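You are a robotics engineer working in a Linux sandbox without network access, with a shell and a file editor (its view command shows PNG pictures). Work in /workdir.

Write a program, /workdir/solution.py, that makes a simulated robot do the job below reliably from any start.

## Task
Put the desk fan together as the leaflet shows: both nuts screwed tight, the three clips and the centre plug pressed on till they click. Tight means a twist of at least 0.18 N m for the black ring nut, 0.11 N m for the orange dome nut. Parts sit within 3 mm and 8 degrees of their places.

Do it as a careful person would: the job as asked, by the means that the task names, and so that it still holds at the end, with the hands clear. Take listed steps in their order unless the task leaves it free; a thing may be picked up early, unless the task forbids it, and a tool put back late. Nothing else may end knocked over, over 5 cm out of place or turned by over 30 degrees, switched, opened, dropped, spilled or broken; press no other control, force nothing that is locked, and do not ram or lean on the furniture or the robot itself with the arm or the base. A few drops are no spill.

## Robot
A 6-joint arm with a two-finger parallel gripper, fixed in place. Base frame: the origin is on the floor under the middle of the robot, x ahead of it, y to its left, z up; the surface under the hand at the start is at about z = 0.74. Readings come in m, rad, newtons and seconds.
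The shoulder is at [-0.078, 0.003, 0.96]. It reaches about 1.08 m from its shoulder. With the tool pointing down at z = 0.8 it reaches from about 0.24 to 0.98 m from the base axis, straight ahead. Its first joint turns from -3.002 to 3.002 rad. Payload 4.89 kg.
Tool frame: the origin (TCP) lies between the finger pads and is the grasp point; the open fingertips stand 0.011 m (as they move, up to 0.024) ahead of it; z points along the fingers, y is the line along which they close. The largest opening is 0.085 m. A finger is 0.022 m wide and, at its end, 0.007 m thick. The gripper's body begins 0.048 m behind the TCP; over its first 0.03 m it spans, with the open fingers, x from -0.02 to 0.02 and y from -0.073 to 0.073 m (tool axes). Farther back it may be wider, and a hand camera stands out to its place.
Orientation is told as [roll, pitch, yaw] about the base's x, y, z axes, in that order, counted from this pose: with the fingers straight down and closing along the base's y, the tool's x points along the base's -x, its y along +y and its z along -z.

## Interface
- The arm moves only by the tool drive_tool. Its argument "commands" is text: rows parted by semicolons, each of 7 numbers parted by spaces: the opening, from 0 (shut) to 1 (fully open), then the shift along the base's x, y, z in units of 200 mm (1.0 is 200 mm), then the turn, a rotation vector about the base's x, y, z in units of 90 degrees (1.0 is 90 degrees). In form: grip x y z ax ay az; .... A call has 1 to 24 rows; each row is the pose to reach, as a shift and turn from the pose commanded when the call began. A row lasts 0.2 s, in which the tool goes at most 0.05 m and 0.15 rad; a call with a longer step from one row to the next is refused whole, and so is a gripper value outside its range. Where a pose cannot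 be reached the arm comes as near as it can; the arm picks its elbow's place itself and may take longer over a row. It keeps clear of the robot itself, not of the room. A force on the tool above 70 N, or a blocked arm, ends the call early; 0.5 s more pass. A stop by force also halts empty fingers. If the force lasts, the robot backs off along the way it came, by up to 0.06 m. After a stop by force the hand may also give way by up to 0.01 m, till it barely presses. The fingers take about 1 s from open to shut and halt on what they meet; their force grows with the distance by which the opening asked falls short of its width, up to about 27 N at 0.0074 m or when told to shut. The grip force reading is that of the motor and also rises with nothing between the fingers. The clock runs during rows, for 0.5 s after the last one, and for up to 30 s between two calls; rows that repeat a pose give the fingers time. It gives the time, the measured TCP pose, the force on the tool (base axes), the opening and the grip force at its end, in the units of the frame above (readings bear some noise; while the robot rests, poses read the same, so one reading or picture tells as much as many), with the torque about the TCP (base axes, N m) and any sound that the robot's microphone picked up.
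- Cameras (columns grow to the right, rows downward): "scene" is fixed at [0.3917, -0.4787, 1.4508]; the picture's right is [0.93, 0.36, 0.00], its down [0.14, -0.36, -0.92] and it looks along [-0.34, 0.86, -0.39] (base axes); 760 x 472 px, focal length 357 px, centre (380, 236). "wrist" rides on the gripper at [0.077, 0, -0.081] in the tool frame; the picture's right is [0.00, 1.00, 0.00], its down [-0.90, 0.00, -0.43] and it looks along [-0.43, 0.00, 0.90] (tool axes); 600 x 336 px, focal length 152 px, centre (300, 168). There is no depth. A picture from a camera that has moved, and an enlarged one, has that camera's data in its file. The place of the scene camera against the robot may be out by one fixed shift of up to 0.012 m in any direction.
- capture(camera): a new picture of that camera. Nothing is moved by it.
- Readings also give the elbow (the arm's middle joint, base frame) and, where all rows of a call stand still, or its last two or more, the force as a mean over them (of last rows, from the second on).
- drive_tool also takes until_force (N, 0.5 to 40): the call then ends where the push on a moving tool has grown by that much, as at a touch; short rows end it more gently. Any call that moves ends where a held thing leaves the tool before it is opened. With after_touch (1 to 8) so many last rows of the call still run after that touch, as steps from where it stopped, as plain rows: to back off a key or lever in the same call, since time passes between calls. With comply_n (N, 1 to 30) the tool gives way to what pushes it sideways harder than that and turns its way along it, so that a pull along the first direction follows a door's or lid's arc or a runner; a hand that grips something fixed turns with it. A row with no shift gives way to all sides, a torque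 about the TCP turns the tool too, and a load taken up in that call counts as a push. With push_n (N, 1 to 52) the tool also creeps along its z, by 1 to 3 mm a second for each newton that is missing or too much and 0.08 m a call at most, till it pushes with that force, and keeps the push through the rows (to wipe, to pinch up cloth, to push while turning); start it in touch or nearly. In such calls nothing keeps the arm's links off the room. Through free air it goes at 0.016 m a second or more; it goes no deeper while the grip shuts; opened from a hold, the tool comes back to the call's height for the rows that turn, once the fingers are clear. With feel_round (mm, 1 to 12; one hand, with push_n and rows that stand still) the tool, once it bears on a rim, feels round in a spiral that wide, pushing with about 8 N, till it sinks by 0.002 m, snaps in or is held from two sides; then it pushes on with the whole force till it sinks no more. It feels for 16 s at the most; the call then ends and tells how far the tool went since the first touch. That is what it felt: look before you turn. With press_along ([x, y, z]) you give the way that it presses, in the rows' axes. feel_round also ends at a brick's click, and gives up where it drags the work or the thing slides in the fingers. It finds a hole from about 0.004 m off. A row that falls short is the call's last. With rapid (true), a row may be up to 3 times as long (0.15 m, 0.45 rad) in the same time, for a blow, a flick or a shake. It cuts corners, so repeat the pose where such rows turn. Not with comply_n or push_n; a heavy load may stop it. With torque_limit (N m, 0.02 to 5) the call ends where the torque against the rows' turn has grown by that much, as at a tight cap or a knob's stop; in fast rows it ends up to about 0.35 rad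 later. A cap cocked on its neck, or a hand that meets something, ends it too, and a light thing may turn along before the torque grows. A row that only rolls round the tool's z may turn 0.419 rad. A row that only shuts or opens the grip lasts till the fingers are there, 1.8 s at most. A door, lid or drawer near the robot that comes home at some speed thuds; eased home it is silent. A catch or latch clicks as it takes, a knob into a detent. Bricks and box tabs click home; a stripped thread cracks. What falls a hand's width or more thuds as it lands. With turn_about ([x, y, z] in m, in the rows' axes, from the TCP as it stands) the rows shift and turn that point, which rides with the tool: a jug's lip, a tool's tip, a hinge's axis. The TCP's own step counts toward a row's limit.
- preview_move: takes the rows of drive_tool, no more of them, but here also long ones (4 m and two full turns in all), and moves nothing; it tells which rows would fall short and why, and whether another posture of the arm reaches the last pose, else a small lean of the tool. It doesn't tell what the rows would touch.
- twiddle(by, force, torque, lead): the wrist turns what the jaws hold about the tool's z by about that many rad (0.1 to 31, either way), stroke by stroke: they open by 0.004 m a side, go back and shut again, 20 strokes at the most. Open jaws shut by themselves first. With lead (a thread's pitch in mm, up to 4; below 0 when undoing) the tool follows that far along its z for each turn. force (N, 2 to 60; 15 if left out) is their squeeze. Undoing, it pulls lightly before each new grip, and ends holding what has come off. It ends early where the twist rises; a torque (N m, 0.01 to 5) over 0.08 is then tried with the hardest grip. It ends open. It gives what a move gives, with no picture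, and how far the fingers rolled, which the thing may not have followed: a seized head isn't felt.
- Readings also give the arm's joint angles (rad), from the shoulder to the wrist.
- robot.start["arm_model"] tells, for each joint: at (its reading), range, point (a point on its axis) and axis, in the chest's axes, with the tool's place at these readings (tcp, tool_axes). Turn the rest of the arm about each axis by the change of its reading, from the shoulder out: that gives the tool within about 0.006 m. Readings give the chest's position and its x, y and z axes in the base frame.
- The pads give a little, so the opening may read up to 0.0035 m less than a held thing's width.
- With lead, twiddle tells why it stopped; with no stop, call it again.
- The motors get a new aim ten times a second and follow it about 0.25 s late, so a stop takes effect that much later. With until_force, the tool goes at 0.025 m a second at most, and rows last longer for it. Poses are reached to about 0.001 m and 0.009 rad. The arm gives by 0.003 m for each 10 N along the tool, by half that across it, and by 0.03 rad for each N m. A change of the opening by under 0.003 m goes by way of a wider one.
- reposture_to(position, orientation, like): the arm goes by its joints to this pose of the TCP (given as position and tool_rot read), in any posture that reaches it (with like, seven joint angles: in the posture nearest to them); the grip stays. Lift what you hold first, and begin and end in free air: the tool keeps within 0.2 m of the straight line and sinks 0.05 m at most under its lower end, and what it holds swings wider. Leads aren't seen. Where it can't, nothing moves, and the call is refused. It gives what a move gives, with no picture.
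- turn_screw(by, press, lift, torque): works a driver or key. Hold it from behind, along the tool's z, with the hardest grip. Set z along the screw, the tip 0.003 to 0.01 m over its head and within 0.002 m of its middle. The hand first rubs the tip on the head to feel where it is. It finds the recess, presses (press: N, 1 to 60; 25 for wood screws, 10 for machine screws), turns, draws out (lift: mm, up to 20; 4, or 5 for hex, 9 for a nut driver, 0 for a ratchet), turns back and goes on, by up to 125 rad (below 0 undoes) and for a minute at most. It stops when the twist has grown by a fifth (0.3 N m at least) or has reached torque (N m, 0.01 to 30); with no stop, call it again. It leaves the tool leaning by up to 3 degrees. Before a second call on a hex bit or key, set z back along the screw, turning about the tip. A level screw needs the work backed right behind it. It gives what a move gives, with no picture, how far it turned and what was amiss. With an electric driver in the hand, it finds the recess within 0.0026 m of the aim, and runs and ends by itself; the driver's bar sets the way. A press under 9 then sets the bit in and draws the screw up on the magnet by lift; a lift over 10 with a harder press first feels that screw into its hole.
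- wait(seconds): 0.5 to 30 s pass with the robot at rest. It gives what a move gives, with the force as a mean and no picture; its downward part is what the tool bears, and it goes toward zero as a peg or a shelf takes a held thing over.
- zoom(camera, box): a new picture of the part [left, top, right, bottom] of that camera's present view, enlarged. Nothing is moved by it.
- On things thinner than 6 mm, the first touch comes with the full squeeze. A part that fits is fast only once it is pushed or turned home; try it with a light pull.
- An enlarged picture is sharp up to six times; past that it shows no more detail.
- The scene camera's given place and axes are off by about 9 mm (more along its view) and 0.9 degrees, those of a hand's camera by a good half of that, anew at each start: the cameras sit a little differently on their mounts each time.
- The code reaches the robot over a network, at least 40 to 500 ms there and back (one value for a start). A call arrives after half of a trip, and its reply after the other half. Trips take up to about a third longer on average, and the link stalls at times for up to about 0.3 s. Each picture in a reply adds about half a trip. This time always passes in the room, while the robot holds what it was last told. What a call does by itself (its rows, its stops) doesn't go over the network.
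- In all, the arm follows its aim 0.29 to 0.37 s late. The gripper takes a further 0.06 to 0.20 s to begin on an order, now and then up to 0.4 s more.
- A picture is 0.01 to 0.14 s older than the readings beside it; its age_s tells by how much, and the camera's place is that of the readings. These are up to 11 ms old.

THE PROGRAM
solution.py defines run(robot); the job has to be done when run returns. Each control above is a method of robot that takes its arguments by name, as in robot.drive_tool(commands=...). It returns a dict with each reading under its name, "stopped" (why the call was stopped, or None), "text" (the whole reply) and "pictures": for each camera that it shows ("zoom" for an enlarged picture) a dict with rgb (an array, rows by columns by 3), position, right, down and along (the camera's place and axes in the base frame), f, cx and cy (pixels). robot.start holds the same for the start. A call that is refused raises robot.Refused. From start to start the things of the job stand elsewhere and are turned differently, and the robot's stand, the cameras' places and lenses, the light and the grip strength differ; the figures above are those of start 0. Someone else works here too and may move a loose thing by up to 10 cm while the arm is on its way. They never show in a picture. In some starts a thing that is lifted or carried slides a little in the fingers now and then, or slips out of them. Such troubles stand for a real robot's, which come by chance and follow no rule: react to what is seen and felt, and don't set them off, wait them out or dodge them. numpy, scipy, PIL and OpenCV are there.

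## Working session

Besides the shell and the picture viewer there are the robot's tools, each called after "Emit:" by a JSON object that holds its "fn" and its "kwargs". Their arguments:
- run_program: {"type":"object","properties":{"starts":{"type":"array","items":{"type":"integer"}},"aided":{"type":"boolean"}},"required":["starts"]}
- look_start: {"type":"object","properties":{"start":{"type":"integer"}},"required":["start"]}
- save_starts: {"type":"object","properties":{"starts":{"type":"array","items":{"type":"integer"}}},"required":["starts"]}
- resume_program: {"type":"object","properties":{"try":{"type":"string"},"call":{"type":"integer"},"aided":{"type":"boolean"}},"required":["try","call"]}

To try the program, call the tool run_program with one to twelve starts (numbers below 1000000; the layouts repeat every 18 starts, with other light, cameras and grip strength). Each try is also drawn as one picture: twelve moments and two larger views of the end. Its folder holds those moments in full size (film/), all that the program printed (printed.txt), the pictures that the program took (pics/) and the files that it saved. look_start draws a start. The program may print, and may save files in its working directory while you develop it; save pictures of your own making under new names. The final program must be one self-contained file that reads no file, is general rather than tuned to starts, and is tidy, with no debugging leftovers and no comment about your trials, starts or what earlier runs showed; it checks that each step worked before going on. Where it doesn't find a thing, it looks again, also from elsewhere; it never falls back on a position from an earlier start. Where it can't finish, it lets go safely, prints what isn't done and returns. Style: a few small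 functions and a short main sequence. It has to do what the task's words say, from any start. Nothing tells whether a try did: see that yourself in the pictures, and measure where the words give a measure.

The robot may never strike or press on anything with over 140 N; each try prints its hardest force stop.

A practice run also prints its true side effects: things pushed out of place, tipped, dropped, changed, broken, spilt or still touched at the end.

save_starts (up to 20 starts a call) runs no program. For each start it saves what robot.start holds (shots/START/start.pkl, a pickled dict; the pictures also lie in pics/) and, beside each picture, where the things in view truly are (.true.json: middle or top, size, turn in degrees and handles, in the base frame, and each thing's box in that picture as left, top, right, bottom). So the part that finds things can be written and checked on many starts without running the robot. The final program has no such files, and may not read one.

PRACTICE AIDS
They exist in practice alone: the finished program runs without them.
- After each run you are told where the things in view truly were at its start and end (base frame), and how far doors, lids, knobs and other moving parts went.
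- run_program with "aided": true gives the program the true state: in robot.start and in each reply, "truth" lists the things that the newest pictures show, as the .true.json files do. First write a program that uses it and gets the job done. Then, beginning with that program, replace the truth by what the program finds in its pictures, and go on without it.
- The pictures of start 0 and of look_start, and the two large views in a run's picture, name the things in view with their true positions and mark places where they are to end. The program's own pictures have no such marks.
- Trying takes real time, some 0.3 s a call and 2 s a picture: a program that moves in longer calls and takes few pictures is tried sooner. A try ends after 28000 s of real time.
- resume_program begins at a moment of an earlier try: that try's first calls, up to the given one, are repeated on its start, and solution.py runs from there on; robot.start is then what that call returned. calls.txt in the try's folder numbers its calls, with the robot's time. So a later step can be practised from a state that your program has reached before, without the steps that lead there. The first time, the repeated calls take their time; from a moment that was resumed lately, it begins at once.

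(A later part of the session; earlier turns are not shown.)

```bash
cd /workdir && ls dev && wc -l dev/p*.py && cat dev/p1_vision.py
```

```text
an.py
ba.py
base.py
base2.py
cal7.npy
dbg.py
dbg2.py
geo1.py
geo2.py
geo3.py
geo4.py
geo5.py
geo6.py
geo7.py
layouts.pkl
lg.py
lg.sh
mk.sh
mont.py
ov.py
p1_vision.py
p2_arm.py
p3_bench.py
p4_job.py
sol_017.py
t1.py
t2.py
t3.py
t4.py
vis.py
x0.py
x1.py
z_debug.py
  349 dev/p1_vision.py
  130 dev/p2_arm.py
  260 dev/p3_bench.py
  611 dev/p4_job.py
 1350 total
"""Puts the desk fan together: back guard, ring nut, rotor, dome nut, front guard, three clips, centre plug.

Every part is found by fitting its known shape to the edges in pictures of the wrist camera: where it lies,
in the fingers, and again on the fan, to check the step. Lengths are in metres, shapes in millimetres.
"""
from collections import namedtuple

import cv2
import numpy as np
from scipy.optimize import least_squares
from scipy.spatial.transform import Rotation

MM = 1e-3
X, Y, Z = np.eye(3)
SIDES = np.array([X, Y, -X, -Y])
rad = np.radians

# ---------------------------------------------------------------- geometry


def rot(vector):
    return cv2.Rodrigues(np.asarray(vector, float))[0]


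def rotvec(matrix):
    return Rotation.from_matrix(matrix).as_rotvec()


def unit(v):
    return v / np.maximum(np.linalg.norm(v, axis=-1, keepdims=True), 1e-12)


def wrap(angle, period=2 * np.pi):
    return (angle + period / 2) % period - period / 2


def heading(angle):
    return np.stack([np.cos(angle), np.sin(angle), 0 * angle], -1)


def bearing(v):
    return np.arctan2(v[1], v[0])


def between(a, b):
    return np.arccos(np.clip(a @ b, -1, 1))


def swing(a, b):
    """The shortest rotation that takes direction a to direction b."""
    normal = np.cross(a, b)
    return rot(between(a, b) * unit(normal if np.linalg.norm(normal) > 1e-9 else np.cross(a, X + 0.3 * Y)))


class Pose(namedtuple("Pose", "p R")):
    """A position and a rotation. A part has its origin in the middle of its underside and its axis along z."""

    def __matmul__(self, other):
        return Pose(self.p + self.R @ other.p, self.R @ other.R)

    def inverse(self):
        return Pose(-self.p @ self.R, self.R.T)

    def at(self, points):
        return self.p + points @ self.R.T

    def local(self, points):
        return (points - self.p) @ self.R

    def shifted(self, shift):
        return Pose(self.p + shift, self.R)

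    def turned(self, turn, pivot):
        return Pose(pivot + turn @ (self.p - pivot), turn @ self.R)

    @property
    def axis(self):
        return self.R[:, 2]

    @property
    def yaw(self):
        return bearing((swing(self.axis, Z) @ self.R)[:, 0])


def upright(position, yaw=0.0):
    return Pose(np.asarray(position, float), rot(yaw * Z))


# ---------------------------------------------------------------- the shapes of the parts


def outline(corners, step, closed=True, facing=Z):
    """Points, tangents and outward directions along a polygon that has the material on its left."""
    corners = np.asarray(corners, float)
    points, tangents = [], []
    for a, b in zip(corners if closed else corners[:-1], np.roll(corners, -1, 0)):
        count = max(1, round(np.linalg.norm(b - a) / step))
        points += [a + (b - a) * (i + 0.5) / count for i in range(count)]
        tangents += [unit(b - a)] * count
    return np.stack([np.array(points) * MM, tangents, np.cross(tangents, facing)])


def circle(radius, z, count, x=0.0, span=(0, 360)):
    """Like outline, for a circle; a falling span makes it the edge of a hole."""
    e = heading(rad(span[0] + (span[1] - span[0]) * (np.arange(count) + 0.5) / count))
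    sense = np.sign(span[1] - span[0])
    return np.stack([(radius * e + [x, 0, z]) * MM, sense * np.cross(Z, e), sense * e])


def repeated(curves, times):
    return [curve @ rot(2 * np.pi * k / times * Z).T for curve in curves for k in range(times)]


class Shape:
    """Turned solids, each a profile of (radius, height, is a sharp corner), and further drawn edges."""

    def __init__(self, colour, radius, height, solids=(), curves=(), creases=(), symmetry=0, step=2.0):
        self.colour, self.symmetry, self.step = colour, symmetry, step * MM
        self.radius, self.height, self.middle = radius * MM, height * MM, height * MM / 2 * Z
        self.solids = [np.array(solid, float) * [MM, MM, 1] for solid in solids]
        self.drawn = [(curve, True) for curve in curves] + [(curve, False) for curve in creases]
        self.section = np.zeros((4 * 90, 4 * 110), np.uint8)
        for solid in solids:
            cv2.fillPoly(self.section, [np.round(4 * np.array(solid)[:, :2]).astype(np.int32) + [0, 4]], 1)
        self.section = cv2.erode(self.section, np.ones((3, 3), np.uint8))

    def holds(self, points):
        column = np.minimum(np.hypot(points[..., 0], points[..., 1]) * 4000 + 0.5, self.section.shape[1] - 1)
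        row = np.clip(points[..., 2] * 4000 + 4.5, 0, self.section.shape[0] - 1)
        return self.section[row.astype(int), column.astype(int)] > 0

    def turned_edges(self, solid, eye):
        """The corners and side lines of one solid that show from the eye; yields (curve, is silhouette)."""
        side = np.roll(solid[:, :2], -1, 0) - solid[:, :2]
        normal = unit(side[:, ::-1] * [1, -1])
        for i, (r, z, sharp) in enumerate(solid):
            if r == 0:
                continue
            e = heading(np.linspace(0, 2 * np.pi, max(16, int(2 * np.pi * r / self.step)), endpoint=False))
            before, after = (n[0] * (e @ eye - r) + n[1] * (eye[2] - z) > 0 for n in normal[[i - 1, i]])
            out = normal[i - 1] + normal[i]
            corner = np.stack([r * e + z * Z, e[:, [1, 0, 2]] * [-1, 1, 0], out[0] * e + out[1] * Z])
            if side[i - 1] @ normal[i] < 0 or side[i] @ normal[i - 1] < 0:
                yield corner[:, before != after], True
            if sharp:
                yield corner[:, before & after], False
            count = int(np.linalg.norm(side[i]) / self.step + 0.4)
            cosine = (r - normal[i, 1] * (eye[2] - z) / max(normal[i, 0], 1e-6)) / (np.hypot(*eye[:2]) + 1e-9)
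            if normal[i, 0] > 0.2 and count and abs(cosine) < 1:
                for e in heading(bearing(eye) + np.arccos(cosine) * np.array([1, -1])):
                    along = side[i, 0] * e + side[i, 1] * Z
                    points = r * e + z * Z + np.outer((np.arange(count) + 0.5) / count, along)
                    yield np.stack(np.broadcast_arrays(points, unit(along), normal[i, 0] * e + normal[i, 1] * Z)), True

    def edges(self, eye):
        """Points, tangents, outward directions and silhouette flags of all that the part does not hide itself."""
        found = self.drawn + [edge for solid in self.solids for edge in self.turned_edges(solid, eye)]
        curve = np.concatenate([c for c, _ in found], 1)
        silhouette = np.concatenate([np.full(c.shape[1], flag) for c, flag in found])
        march = np.arange(1.0, min(2200 * self.radius, 80), 1.5)[:, None, None] * MM
        seen = ~self.holds(curve[0] + march * unit(eye - curve[0])).any(0)
        return (*curve[:, seen], silhouette[seen])


SLOT = [(31, 3.1, 3), (37, 3.1, 3), (38.5, 1.6, 3), (38.5, -1.6, 3), (37, -3.1, 3), (31, -3.1, 3), (29.5, -1.6, 3),
        (29.5, 1.6, 3)]
BLADE = [(19, -11.5, 4), (28, -16.3, 4.2), (41.3, -21.3, 3.5), (54.4, -23.1, 4.5), (65.1, -6.8, 7.1), (69.5, 6.1, 10.3),
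         (63.4, 21.7, 13), (49.2, 30.9, 18.6), (41.9, 20.2, 17), (31.4, 11.6, 17.2), (21.7, 7.2, 17.1)]
TAB = [(87, -8.1, 40), (104.5, -8.1, 40), (104.5, 8.1, 40), (87, 8.1, 40)]
SHAPES = {
    "motor": Shape("teal", 41, 0, symmetry=1, step=3, solids=[[(0, -30, 0), (41, -30, 0), (41, 0, 0), (0, 0, 0)]], curves=[
        outline([(50, -13, -13), (95, -13, -13)], 3, False), outline([(95, 13, -13), (50, 13, -13)], 3, False)]),
    "boss": Shape("white", 14, 24, step=1.2, solids=[
        [(0, 0, 0), (13.9, 0, 0), (13.9, 12.2, 0), (12.8, 14.4, 0), (0, 14.4, 0)]]),
    "board": Shape("orange", 440, 0, curves=[
        outline([(-125, -440, -62), (195, -440, -62), (195, 440, -62), (-125, 440, -62)], 20)]),
    "back guard": Shape("white", 85.5, 40, symmetry=3, step=7, solids=[
        [(14.65, 0, 0), (42, 0, 0), (42, 3, 1), (14.65, 3, 1)],
        [(82.3, 28, 0), (85.4, 28, 0), (85.4, 40, 1), (82.3, 40, 1)]],
        curves=[circle(14.65, 3, 16, span=(360, 0))] + repeated([outline(SLOT, 2), outline(TAB, 3, False)], 3)),
    "front guard": Shape("white", 85.5, 44, symmetry=3, step=7, solids=[
        [(82.4, 0, 0), (85.5, 0, 0), (85.5, 10, 0), (82.4, 10, 0)],
        [(0, 33, 0), (21.4, 33, 0), (21.4, 43.1, 0), (0, 43.1, 0)]],
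        curves=[circle(21.4, 43.1, 40), circle(5.2, 42.5, 16, span=(360, 0))]
        + repeated([circle(8, 4, 12, 96.5, (-130, 130)), circle(3.6, 4, 8, 96.5, (360, 0))], 3)),
    "rotor": Shape("blue", 69, 26, symmetry=5, curves=repeated([outline(BLADE, 6, False, unit(Z - 0.5 * Y))], 5),
                   creases=[circle(18.9, 25.6, 60), circle(4.25, 26, 24)]),
    "ring nut": Shape("black", 23, 14, step=3, solids=[
        [(14.45, 0, 1), (22.9, 0.4, 0), (22.7, 12.6, 0), (21.2, 13.8, 0), (14.4, 13.8, 1)]]),
    "dome nut": Shape("orange", 14, 17, step=2, solids=[
        [(0, 12, 0), (4.3, 12, 0), (4.3, 0.8, 1), (5.1, 0, 0), (13.85, 0, 1), (13.7, 11.7, 0), (11.4, 13.8, 0), (6, 16.2, 0),
         (0, 17, 0)]]),
    "clip": Shape("teal", 7.2, 16, step=1.2, solids=[
        [(0, 10, 0), (2.9, 10, 0), (2.9, 1.2, 1), (4.2, 0, 0), (7.1, 0, 1), (7.1, 11.4, 1), (7.1, 12.1, 0),
         (6.1, 14.5, 1), (0, 16, 0)]]),
    "plug": Shape("teal", 19.5, 22, step=2.5, solids=[
        [(0, 0, 0), (4, 0, 0), (4.9, 9.9, 0), (19.4, 9.9, 0), (19.4, 17.8, 1), (12, 21, 0), (0, 22, 0)]]),
}

# ---------------------------------------------------------------- pictures

DOWN = np.diag([-1.0, 1.0, -1.0])
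CAMERA = Pose(np.array([0.077, 0, -0.0814]), np.array([[0, 1, 0], [-0.9027, 0, -0.4303], [-0.4303, 0, 0.9027]]).T)


def fingertip(width):
    """How far the fingertips stand ahead of the TCP."""
    return np.interp(width, [0.02, 0.043, 0.065, 0.085], [0.0238, 0.0221, 0.018, 0.011])


class View:
    """A picture and its camera. mount corrects how the camera sits; width is the opening of the fingers."""

    def __init__(self, picture, mount, width):
        self.given = Pose(np.array(picture["position"]), np.array([picture[k] for k in ("right", "down", "along")]).T)
        self.tool, self.width = self.given @ CAMERA.inverse(), width
        self.f, self.centre = picture["f"], np.array([picture["cx"], picture["cy"]]) - 0.5
        self.rgb, self.maps = picture["rgb"].astype(np.float32), {}
        self.remount(mount)

    def remount(self, mount):
        self.camera = self.given @ Pose(mount[:3], rot(mount[3:]))

    def project(self, points):
        q = self.camera.local(points)
        return self.centre + self.f * q[..., :2] / np.maximum(q[..., 2:], 1e-3)

    def shows(self, points, margin=3):
        """Whether points are in the picture and not behind the fingers."""
        u = self.project(points)
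        seen = ((u > margin) & (u < np.array(self.rgb.shape[1::-1]) - margin)).all(-1)
        q, eye, tip = self.tool.local(points), self.tool.local(self.camera.p), fingertip(self.width)
        for x in (0.012, 0.0, -0.012):
            share = (x - eye[0]) / np.minimum(q[..., 0] - eye[0], -1e-6)
            gap = np.abs(eye[1] + share * (q[..., 1] - eye[1])) - self.width / 2
            back = tip - eye[2] - share * (q[..., 2] - eye[2])
            finger = (back > -MM) & (gap > 0.3 * MM) & (gap < 0.016) | (back > 0.026) & (gap > 0) | (back > 0.065)
            seen &= ~(finger & (share < 1))
        return seen

    def map(self, colour, blur):
        """How much each pixel has the colour, in units of a clear difference; for None, the picture itself."""
        key = colour, round(2 * np.log2(blur))
        if key not in self.maps:
            r, g, b = np.moveaxis(np.log(cv2.GaussianBlur(self.rgb, (0, 0), 0.6) + 12), 2, 0)
            image = {
                None: lambda: 14 * np.sqrt(self.rgb + 12),
                "teal": lambda: np.clip(np.minimum(g, b) - r - 2 * np.maximum(b - g - 0.1, 0), 0, 0.35) / 0.15,
                "blue": lambda: np.clip(np.minimum(b - g, 0.6 * (b - r)), 0.03, 0.25) / 0.1,
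                "orange": lambda: np.clip(np.minimum(r - g, 0.7 * (r - b)), 0.15, 0.8) / 0.12,
                "white": lambda: np.minimum(np.minimum(r, g), b) / 0.25,
                "black": lambda: -np.maximum(np.maximum(r, g), b) / 0.35}[colour]()
            self.maps[key] = cv2.GaussianBlur(image.astype(np.float32), (0, 0), 2 ** (key[1] / 2))
        return self.maps[key]

    def sample(self, image, pixels):
        pixels = pixels.astype(np.float32)
        return cv2.remap(image, pixels[..., 0], pixels[..., 1], cv2.INTER_LINEAR, borderMode=cv2.BORDER_REPLICATE)


Edges = namedtuple("Edges", "view points normals pixels strength grain contrast")


def find_edges(view, shape, pose, reach):
    """Looks for each edge of a shape within reach of where the pose puts it. No reach means a close look."""
    points, tangents, outward, silhouette = shape.edges(pose.local(view.camera.p))
    keep = view.shows(pose.at(points)) & (silhouette | (not reach))
    points, tangents, outward, silhouette = points[keep], tangents[keep], outward[keep], silhouette[keep]
    if len(points) < 8:
        return None
    u = view.project(pose.at(points))
    normals = unit((view.project(pose.at(points + 1e-4 * tangents)) - u)[:, ::-1] * [1, -1])
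    normals *= np.sign(((view.project(pose.at(points + 1e-4 * outward)) - u) * normals).sum(1))[:, None]
    scale = view.f / view.camera.local(pose.p)[2]
    grain = max(1.0, 0.25 * MM * scale)
    step = max(0.5 * grain, reach * scale / 7)
    offsets = step * np.arange(-10, 11)
    line = u[:, None] + offsets[:, None] * normals[:, None]
    level = view.sample(view.map(shape.colour, max(0.6, 0.6 * step)), line)
    if reach:
        response = np.maximum(level[:, 2:-4] - level[:, 4:-2], 0) * 1.5
    else:
        colours = view.sample(view.map(None, 0.7 * grain), line)
        response = np.linalg.norm(colours[:, 2:-4] - colours[:, 4:-2], axis=2) / 5
        response *= np.where(silhouette[:, None], np.clip(level[:, :-6] - level[:, 6:] + 0.3, 0.05, 1), 1)
    rows, offsets = np.arange(len(u)), offsets[3:-3]
    best = np.argmax((np.sqrt(response) * np.exp(-0.25 * (offsets / offsets[-1]) ** 2))[:, 1:-1], 1) + 1
    a, b, c = (response[rows, best + k] for k in (-1, 0, 1))
    offset = offsets[best] + step * np.clip(0.5 * (a - c) / np.minimum(a - 2 * b + c, -1e-6), -1, 1)
    strength = np.clip(1.5 * b - 0.4, 0, 1) * (b >= a) * (b >= c)
    contrast = np.clip(2 * (level[:, :5].mean(1) - level[:, -5:].mean(1)), 0, 1)[silhouette].sum() / (silhouette.sum() + 1)
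    return Edges(view, points, normals, u + offset[:, None] * normals, strength, grain, contrast)


def misses(edges, pose):
    return ((edges.view.project(pose.at(edges.points)) - edges.pixels) * edges.normals).sum(1)


def agreement(view, shape, pose):
    """For each visible edge point of a shape, how well the picture shows it there, in the shape's colour."""
    edges = find_edges(view, shape, pose, 0)
    if edges is None:
        return np.zeros(1)
    return min(1, edges.contrast / 0.3) * edges.strength / (1 + (misses(edges, pose) / 1.5 / edges.grain) ** 4)


def refine(views, shape, guess, spread, reaches):
    """Pulls a guessed pose onto the edges. spread is a 6 x 6 covariance: how far it may shift and turn."""
    pose, stiffness = guess, np.linalg.inv(spread)
    for reach in reaches:
        found = [e for e in (find_edges(view, shape, pose, reach) for view in views) if e]
        for narrowing in (1.0, 0.6, 0.4):
            middle = pose.at(shape.middle)
            hessian = stiffness.copy()
            gradient = stiffness @ np.r_[middle - guess.at(shape.middle), cv2.Rodrigues(pose.R @ guess.R.T)[0][:, 0]]
            for edges in found:
                view, points, miss = edges.view, pose.at(edges.points), misses(edges, pose)
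                q = view.camera.local(points)
                pull = np.c_[edges.normals, -(edges.normals * q[:, :2]).sum(1) / q[:, 2]] @ view.camera.R.T
                jacobian = np.c_[pull, np.cross(points - middle, pull)] * view.f / q[:, 2:]
                scale = narrowing * max(2 * edges.grain, 0.6 * reach * view.f / q[:, 2].mean())
                weight = edges.strength / (scale ** 2 + miss ** 2)
                hessian += jacobian.T @ (weight[:, None] * jacobian)
                gradient += jacobian.T @ (weight * miss)
            change = -np.linalg.solve(hessian, gradient)
            pose = pose.turned(rot(change[3:]), middle).shifted(change[:3])
    return pose


Fit = namedtuple("Fit", "score pose")


def score(view, shape, pose):
    """The share of a shape's edges that a picture shows, allowing for a slight error of the camera."""
    return agreement(view, shape, refine([view], shape, pose, spread_of(0.2, 0.1), (0,))).mean()


def fit(views, shape, guesses, spread, reach):
    """The guess that explains the most edges after refining. Its score is that of the picture that agrees least."""
    poses = [refine(views, shape, guess, spread, (reach, reach / 2, reach / 4, 0, 0)) for guess in guesses]
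    best = max(poses, key=lambda pose: sum((agreement(view, shape, pose) - 0.3).sum() for view in views))
    best = refine(views, shape, best, spread, (0, 0))
    return Fit(min(score(view, shape, best) for view in views), best)


def spread_of(shifts, turns, axes=np.eye(3)):
    """A covariance from deviations along (mm) and about (degrees) three axes."""
    frame = np.kron(np.eye(2), axes)
    return frame @ np.diag(np.r_[np.ones(3) * shifts * MM, rad(np.ones(3) * turns)] ** 2) @ frame.T
```

```bash
cd /workdir && cat dev/p2_arm.py dev/p3_bench.py
```

```text
# ---------------------------------------------------------------- the arm

SHOULDER = np.array([0.06, 0.0, 0.96])


def azimuth(point):
    """The angle of the first joint that puts the wrist over a point."""
    away = (point - SHOULDER)[:2]
    return bearing(away) - np.arcsin(0.134 / max(0.2, np.linalg.norm(away)))


def posture(tool):
    """How far the arm is stretched, how its last joint stands, and where the housings at the forearm's end are."""
    wrist = tool.at(-0.242 * Z)
    across = heading(azimuth(wrist) + np.pi / 2)
    out = unit(np.cross(tool.axis, across))
    housing = wrist - 0.1 * out
    stretch = np.linalg.norm(np.cross(housing - SHOULDER, across))
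    return stretch, np.arctan2(tool.R[:, 1] @ out, -tool.R[:, 0] @ out), [housing, housing - 0.13 * across]


def reachable(tool):
    stretch, roll, _ = posture(tool)
    return stretch < 0.8 and abs(roll) < 2.9


def drawn_in(tool):
    """The pose, moved toward the robot till it is within reach."""
    while posture(tool)[0] > 0.805:
        tool = tool.shifted(0.005 * unit(SHOULDER - tool.at(-0.242 * Z)))
    return tool


def hand(position, yaw, lean=np.zeros(3)):
    """A tool pose with the fingers down, then tipped by the rotation vector lean. The camera is opposite the yaw."""
    return Pose(np.asarray(position, float), rot(lean) @ rot(yaw * Z) @ DOWN)


def coordinates(tool):
    """Position, lean and yaw of a tool pose, such that blending them keeps the last joint in its range."""
    lean, near = swing(Z, -tool.axis), azimuth(tool.at(-0.242 * Z)) - posture(tool)[1]
    return np.r_[tool.p, rotvec(lean)[:2], near + wrap(bearing((lean.T @ tool.R @ DOWN)[:, 0]) - near)]


def path(stations, step=0.045, turn=0.14):
    """Tool poses from the first station through the others, at most step metres and turn radians apart."""
    stations, poses = [coordinates(station) for station in stations], []
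    for here, there in zip(stations, stations[1:]):
        count = int(max(np.linalg.norm((there - here)[:3]) / step, np.linalg.norm((there - here)[3:]) / turn)) + 1
        poses += [hand(c[:3], c[5], np.r_[c[3:5], 0]) for c in np.linspace(here, there, count + 1)[1:]]
    return poses


def gripper_balls(width):
    """Centres in the tool frame, and radii, of balls that outline the fingers, gripper, camera and wrist."""
    tip, balls = fingertip(width), []
    for back, half, outward in ((0, 11, (0, 7)), (9, 11, (9,)), (19, 11, (14,)), (33, 13, (19,)), (46, 19, (30,))):
        balls += [(x * MM, side * (width / 2 + y * MM), tip - back * MM, 0)
                  for x in np.linspace(-half, half, 4) for y in outward for side in (1, -1)]
    balls += [(x, y, z, 0.012) for x in (-0.009, 0.009) for y in (-0.058, -0.03, 0.03, 0.058) for z in (-0.056, -0.075)]
    balls += [(0, 0, -z, radius) for z, radius in ((0.095, 0.04), (0.13, 0.042), (0.18, 0.045), (0.242, 0.06))]
    balls += [(0.08, y, -0.088, 0.024) for y in (-0.012, 0.012)]
    return np.array(balls)


class Arm:
    """Motion and pictures. Moves count from the measured pose, which takes out the arm's small errors."""

    def __init__(self, robot):
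        self.robot, self.opening, self.mount = robot, 1.0, np.zeros(6)
        self.held, self.grip, self.clicks = None, None, 0
        self.note(robot.start)

    def note(self, reply):
        self.pose = Pose(np.array(reply["position"]), Rotation.from_euler("xyz", reply["tool_rot"]).as_matrix() @ DOWN)
        self.width, self.stopped, self.text = reply["gripper_width"], reply["stopped"], reply["text"]
        heard = "".join(line for line in self.text.splitlines() if line.startswith("heard"))
        self.clicks += heard.count("snap") - heard.count("pop")

    def rows(self, poses, **options):
        for first in range(0, len(poses), 24):
            origin = poses[first - 1] if first else self.pose
            rows = [np.r_[self.opening, (pose.p - origin.p) / 0.2, rotvec(pose.R @ origin.R.T) / (np.pi / 2)]
                    for pose in poses[first:first + 24]]
            commands = "; ".join(" ".join(f"{x:.6f}" for x in row) for row in rows)
            self.note(self.robot.drive_tool(commands=commands, **options))
            if self.stopped:
                break

    def move(self, *goals, step=0.045, turn=0.14):
        self.rows(path([self.pose, *goals, goals[-1]], step, turn))

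    def probe(self, goal, force, step=2 * MM):
        """Goes slowly toward the goal; tells whether a push of that force stopped it."""
        self.rows(path([self.pose, goal], step), until_force=force)
        return bool(self.stopped)

    def settle(self, goal, points, tolerance):
        """Corrects the pose till these points of the tool frame are where the goal puts them."""
        for _ in range(4):
            errors = goal.at(points) - self.pose.at(points)
            if np.linalg.norm(errors * [1, 1, 0.3], axis=1).max() < tolerance:
                break
            turned = self.pose.turned(rot(0.7 * rotvec(goal.R @ self.pose.R.T)), self.pose.at(points).mean(0))
            self.rows([turned.shifted(0.7 * errors.mean(0))])

    def roll(self, angle, advance=0.0, **options):
        """Turns the tool about its own axis."""
        shares = np.linspace(0, 1, int(abs(angle) / 0.4) + 2)[1:]
        self.rows([self.pose @ upright(share * advance * Z, share * angle) for share in shares], **options)

    def set_opening(self, width):
        self.opening = np.interp(width, [0, 0.0165, 0.0431, 0.0852], [0, 0.2, 0.5, 1])

    def fingers(self, width):
        self.set_opening(width)
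        self.rows([self.pose])

    def look(self, point=None, size=None):
        """A picture of the wrist camera: all it sees, or enlarged on a thing of this size at this point."""
        if point is None:
            picture = self.robot.capture(camera="wrist")["pictures"]["wrist"]
        else:
            q = (self.pose @ CAMERA).local(point)
            half = np.clip(76 * size / q[2], 28, 167) * np.array([600 / 336, 1])
            middle = np.clip([300, 168] + 152 * q[:2] / q[2], half, [600, 336] - half)
            box = [float(x) for x in np.r_[middle - half, middle + half]]
            picture = self.robot.zoom(camera="wrist", box=box)["pictures"]["zoom"]
        return View(picture, self.mount, self.width)

# ---------------------------------------------------------------- what is known of the bench


class Failure(Exception):
    """The job cannot go on."""


# guide: the thing that a part is lined up on. width, waist: where the fingers take it. Its heights over the motor's
# face: entry, where it needs aim; rest, where a light push brings it at least; seat, where it is home.
# tiers: the rings that it fills (inner and outer radius, bottom, top).
Part = namedtuple("Part", "guide width waist entry rest seat tiers")
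PARTS = {name: Part(guide, *(np.multiply(size, MM) for size in sizes)) for name, (guide, *sizes) in {
    "back guard": ("motor", 3, 31, 14.5, 1.5, 0, [(0, 55, 0, 6), (55, 75, 3, 18), (75, 86, 15, 40)]),
    "ring nut": ("back guard", 43.5, 9, 14.5, 11.3, 3, [(0, 23, 0, 14)]),
    "rotor": ("ring nut", 37, 23.5, 59, 27, 24.2, [(0, 19, 0, 26), (0, 69, 0, 18)]),
    "dome nut": ("rotor", 28, 7.5, 59, 56.8, 50, [(0, 14, 0, 17)]),
    "front guard": ("back guard", 43, 39.5, 55, 42, 40, [(0, 21.5, 0, 44), (0, 72, 0, 34), (0, 86, 0, 20)]),
    "clip": ("front guard", 14.3, 8.5, 55, 50, 44.6, [(0, 7.5, 0, 16)]),
    "plug": ("front guard", 39, 15, 83.5, 80, 74.3, [(0, 19.5, 0, 22)])}.items()}
THREADS = {"ring nut": (1.5 * MM, 0.26), "dome nut": (1.25 * MM, 0.17)}  # pitch, and the twist to tighten it with
CLICKING = ("clip", "plug")
TABLE_TOP = 0.74
TABLE, BOARD = -0.074, -0.062  # from the motor's face
STUDS = 0.0965 * heading(rad([0, 120, 240]))

# An obstacle below a pose: a rectangle of half sides hx and hy, grown by outer and hollowed by inner.
Block = namedtuple("Block", "pose hx hy outer inner depth", defaults=(0, 0, 0, -1, 1))


def box(frame, x, y, top):
    return Block(frame @ upright([np.mean(x), np.mean(y), top]), np.ptp(x) / 2, np.ptp(y) / 2)


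def blocks_of(name, pose):
    blocks = [Block(pose @ upright(top * Z), outer=outer, inner=inner or -1, depth=top - bottom)
              for inner, outer, bottom, top in PARTS[name].tiers]
    if name == "back guard":
        blocks += [Block(pose @ upright(stud + 0.055 * Z), outer=0.01, depth=0.02) for stud in STUDS]
    return blocks


def gap(blocks, points):
    """How far each point is from the nearest block; negative inside."""
    nearest = np.full(points.shape[:-1], np.inf)
    for block in blocks:
        x, y, z = np.moveaxis(block.pose.local(points), -1, 0)
        x, y = np.abs(x) - block.hx, np.abs(y) - block.hy
        aside = np.sqrt(np.maximum(x, 0) ** 2 + np.maximum(y, 0) ** 2) + np.minimum(np.maximum(x, y), 0)
        aside, over = np.maximum(aside - block.outer, block.inner - aside), np.maximum(z, -z - block.depth)
        nearest = np.minimum(nearest, np.maximum(np.maximum(aside, over), 0.7 * (aside + over)))
    return nearest


def outline_balls(name, pose):
    """Points round the edges of a part, in the form of gripper_balls."""
    around = heading(rad(np.arange(0, 360, 20)))
    points = [radius * around + z * Z for _, radius, *heights in PARTS[name].tiers for z in heights]
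    return np.pad(pose.at(np.concatenate(points)), ((0, 0), (0, 1)))


def room(blocks, tools, balls):
    """The least distance between the blocks and the balls that the tool carries, over several poses."""
    return (gap(blocks, np.array([tool.at(balls[:, :3]) for tool in tools])) - balls[:, 3]).min()


def arm_room(blocks, tools):
    """The same for the housings at the end of the forearm."""
    return gap(blocks, np.array([posture(tool)[2] for tool in tools])).min() - 0.065


def crowding(distance, wish):
    """A cost that rises from 0 at the wished distance to 1 at contact, and steeply beyond."""
    lack = np.maximum(1 - distance / wish, 0)
    return lack ** 2 + 4 * np.maximum(lack - 1, 0)


def cheapest(options, penalty):
    """Of (cost, option) pairs, the option whose cost and penalty add up to the least."""
    least, best = np.inf, None
    for cost, option in sorted(options, key=lambda pair: pair[0]):
        if cost >= least:
            break
        total = cost + penalty(option)
        if total < least:
            least, best = total, option
    if best is None:
        raise Failure("a place is out of the arm's reach")
    return best


def hidden(blocks, eye, points):
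    """Whether blocks stand between points and an eye above them."""
    rise = (eye - points) / (eye - points)[..., 2:]
    return np.any([gap(blocks, points + height * rise) < 0.004 for height in np.arange(0, 0.14, 0.015)], 0)


CELL = 2.5 * MM
Spot = namedtuple("Spot", "strength p")
# Seen from above: the ring that a thing fills with its colour, and one that it leaves free (radii in millimetres).
RINGS = {"motor": (18, 38, 50, 66), "back guard": (22, 38, 52, 76), "ring nut": (14, 22, 29, 37),
         "rotor": (0, 58, 76, 90), "dome nut": (0, 11, 21, 29), "front guard": (26, 74, 98, 118),
         "clip": (0, 5, 14, 20), "plug": (0, 16, 28, 36)}
# What a thing may be mistaken for, and within what distance of that it is not looked for.
LOOKALIKES = {"clip": {"plug": 0.026}, "dome nut": {"back guard": 0.02},
              "front guard": {"back guard": 0.1, "rotor": 0.09}}


def grid_about(point, reach):
    x, y = np.mgrid[-reach:reach:CELL, -reach:reach:CELL]
    return point + np.stack([x, y, 0 * x], -1)


def ring_sum(image, inner, outer):
    cells = int(outer * MM / CELL)
    distance = np.hypot(*np.mgrid[-cells:cells + 1, -cells:cells + 1]) * CELL / MM
    kernel = ((distance >= inner) & (distance <= outer)).astype(np.float32)
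    return cv2.filter2D(image.astype(np.float32), -1, kernel / kernel.sum(), borderType=cv2.BORDER_CONSTANT) + 1e-4


def shrunk(image, cells):
    return cv2.erode(image.astype(np.float32), np.ones((2 * cells + 1,) * 2, np.uint8))


def find_spots(view, name, grid, seen):
    """The places on a grid of points where the picture looks like the thing, and the cells where it surely is not."""
    level = view.sample(view.map(SHAPES[name].colour, 0.6), view.project(grid))
    if name == "back guard":
        level = shrunk(level, 2)
    if name == "front guard":
        level = 5 * np.abs(level - cv2.GaussianBlur(level, (0, 0), 1.6))
    (inside, filled), (outside, free, square) = ([ring_sum(seen * level ** power, *radii) for power in range(count)]
                                                 for radii, count in ((RINGS[name][:2], 2), (RINGS[name][2:], 3)))
    told = (inside > (0.65 if RINGS[name][1] > 50 else 0.9)) & (outside > 0.4)
    patchy = np.sqrt(np.abs(square / outside - (free / outside) ** 2))
    heat, inner, spots = told * (filled / inside - free / outside - 0.5 * patchy), shrunk(told, 1), []
    absent = told & (heat < 0.25)
    while len(spots) < 6 and heat.max() > 0.25:
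        row, column = np.unravel_index(heat.argmax(), heat.shape)
        spots += [Spot(heat[row, column], grid[row, column])] * int(inner[row, column])
        cv2.circle(heat, (int(column), int(row)), int(2.2 * SHAPES[name].radius / CELL), 0, -1)
    return spots, absent


class Bench:
    """The board, the fan as far as it is built, and where loose parts were last seen.

    The frames of board and fan have their origin in the middle of the motor's face and x toward the fan's foot.
    """

    def __init__(self, fan):
        self.board = self.fan = fan
        self.built, self.spots = [], {name: [] for name in PARTS}

    def floor(self):
        return [box(self.board, (-2, 2), (-2, 2), TABLE), box(self.board, (-0.125, 0.195), (-0.44, 0.44), BOARD)]

    def body(self):
        discs = [Block(self.board @ upright(top * Z), outer=radius)
                 for radius, top in ((0.054, -0.05), (0.045, 0), (0.014, 0.015), (0.005, 0.059))]
        return discs + [box(self.board, (0.04, 0.115), (-0.04, 0.04), -0.008),
                        box(self.board, (0.115, 0.143), (-0.053, 0.053), 0.043)]

    def backdrop(self):
        """The leaflet, the cloths beside it and the wall."""
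        return [Block(self.board @ Pose(np.array([0.312, 0, 0.059]), rot(rad(-54) * Y)), 0.165, 0.21),
                box(self.board, (0.21, 0.5), (0.22, 0.8), -0.01), box(self.board, (0.21, 0.5), (-0.8, -0.22), -0.01),
                box(self.board, (0.41, 2), (-2, 2), 0.9)]

    def mounted(self):
        return [block for part in self.built for block in blocks_of(*part)]

    def top(self):
        """The height of the fan's highest point over the motor's face."""
        return max([0.059] + [PARTS[name].seat + SHAPES[name].height for name, _ in self.built])

    def fixed(self):
        wooden_block = box(self.board, (-0.016, 0.016), (-0.4, -0.36), BOARD + 0.013)
        return self.body() + self.backdrop() + self.mounted() + [wooden_block]

    def wanted(self, name):
        return (3 if name == "clip" else 1) - [built for built, _ in self.built].count(name)

    def loose(self, but, near):
        """The loose parts as obstacles, without the one of that name which is nearest to a point."""
        blocks = []
        for name in PARTS:
            spots = sorted(self.spots[name][:self.wanted(name)], key=lambda spot: np.linalg.norm(spot.p - near))
            for spot in spots[name == but:]:
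                blocks += blocks_of(name, upright(self.ground(spot.p) + 3 * MM * Z))
        return blocks

    def forget(self, name, point):
        near = SHAPES[name].radius + 0.01
        self.spots[name] = [spot for spot in self.spots[name] if np.linalg.norm((spot.p - point)[:2]) > near]

    def expect(self, name, point):
        self.forget(name, point)
        self.spots[name].insert(0, Spot(9.0, point))

    def places(self, name):
        """The poses in which a part would be home, for each way that it may be turned."""
        home = self.fan @ upright(PARTS[name].seat * Z)
        if name == "clip":
            home = self.fan @ upright(-STUDS[-self.wanted(name)] + PARTS[name].seat * Z)
        turns = np.arange(60, 360, 120) if "guard" in name else np.arange(0, 360, 10)
        return [home @ upright(0 * Z, turn) for turn in rad(turns)]

    def offset(self, name, pose):
        """How far a part is from its place: aside, above, and turned or tipped (in radians)."""
        home = min(self.places(name), key=lambda place: abs(wrap(place.yaw - pose.yaw)))
        turn = abs(wrap(home.yaw - pose.yaw)) if "guard" in name else 0
        return np.linalg.norm((pose.p - home.p)[:2]), (pose.p - home.p)[2], max(turn, between(pose.axis, Z))

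    def from_axis(self, points):
        return np.linalg.norm((points - self.fan.p)[..., :2], axis=-1)

    def ground(self, points):
        """The points, brought down on to the table or the board."""
        low = points * [1, 1, 0] + (self.board.p[2] + TABLE) * Z
        return low + (BOARD - TABLE) * (gap(self.floor()[1:], low) < 0)[..., None] * Z

    def deck(self, points):
        """The points, brought down on to the fan, or else the ground."""
        low = self.ground(points)
        for height in np.arange(0, self.top(), 0.004):
            level = points * [1, 1, 0] + (self.fan.p[2] + height) * Z
            low = np.where(gap(self.body()[:2] + self.mounted(), level)[..., None] < MM, level, low)
        return low

    def update(self, view):
        """Replaces the spots in the part of the bench that a wide picture shows well."""
        eye = view.camera.p
        ground = self.ground(grid_about(eye, 1.2 * (eye - self.board.p - BOARD * Z)[2]))
        seen = (unit(eye - ground)[..., 2] > 0.64) & view.shows(ground + 0.01 * Z)
        seen &= gap(self.backdrop(), ground) > 0.005
        seen[seen] = ~hidden(self.body(), eye, ground[seen] + 0.01 * Z)
        for name in filter(self.wanted, ("plug", *list(PARTS)[:-1])):
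            grid = ground + min(SHAPES[name].height / 2, 0.005 if name == "back guard" else 1) * Z
            spots, absent = find_spots(view, name, grid, shrunk(seen, 1))
            empty = grid[shrunk(absent & ~self.shaded(eye, grid), 4) > 0][:, :2]
            kept = [s for s in self.spots[name] if not (np.abs(empty - s.p[:2]).max(1) < CELL).any()]
            self.spots[name] = self.distinct(name, spots, kept)

    def shaded(self, eye, grid):
        """Whether the mounted guard may cover points."""
        level = grid + (eye - grid) * (self.fan.p[2] + 0.03 - grid[..., 2:]) / (eye - grid)[..., 2:]
        return bool(self.built) & (self.from_axis(level) < 0.11)

    def distinct(self, name, new, old):
        """The spots, strongest first, without those that repeat another or are some other thing of that colour."""
        apart = {name: SHAPES[name].radius + 0.007, **LOOKALIKES.get(name, {})}
        taken = [(pose.p, other) for other, pose in self.built if other in apart]
        taken += [(s.p, other) for other in LOOKALIKES.get(name, {}) for s in self.spots[other][:self.wanted(other)]]
        kept, ranks = [], [(s.strength, s) for s in new] + [(0.6 * min(s.strength, 2), s) for s in old]
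        for _, spot in sorted(ranks, key=lambda rank: -rank[0]):
            if all(np.linalg.norm((spot.p - p)[:2]) > apart[other] for p, other in taken):
                kept.append(spot)
                taken.append((spot.p, name))
        return sorted(kept, key=lambda spot: -spot.strength)
```

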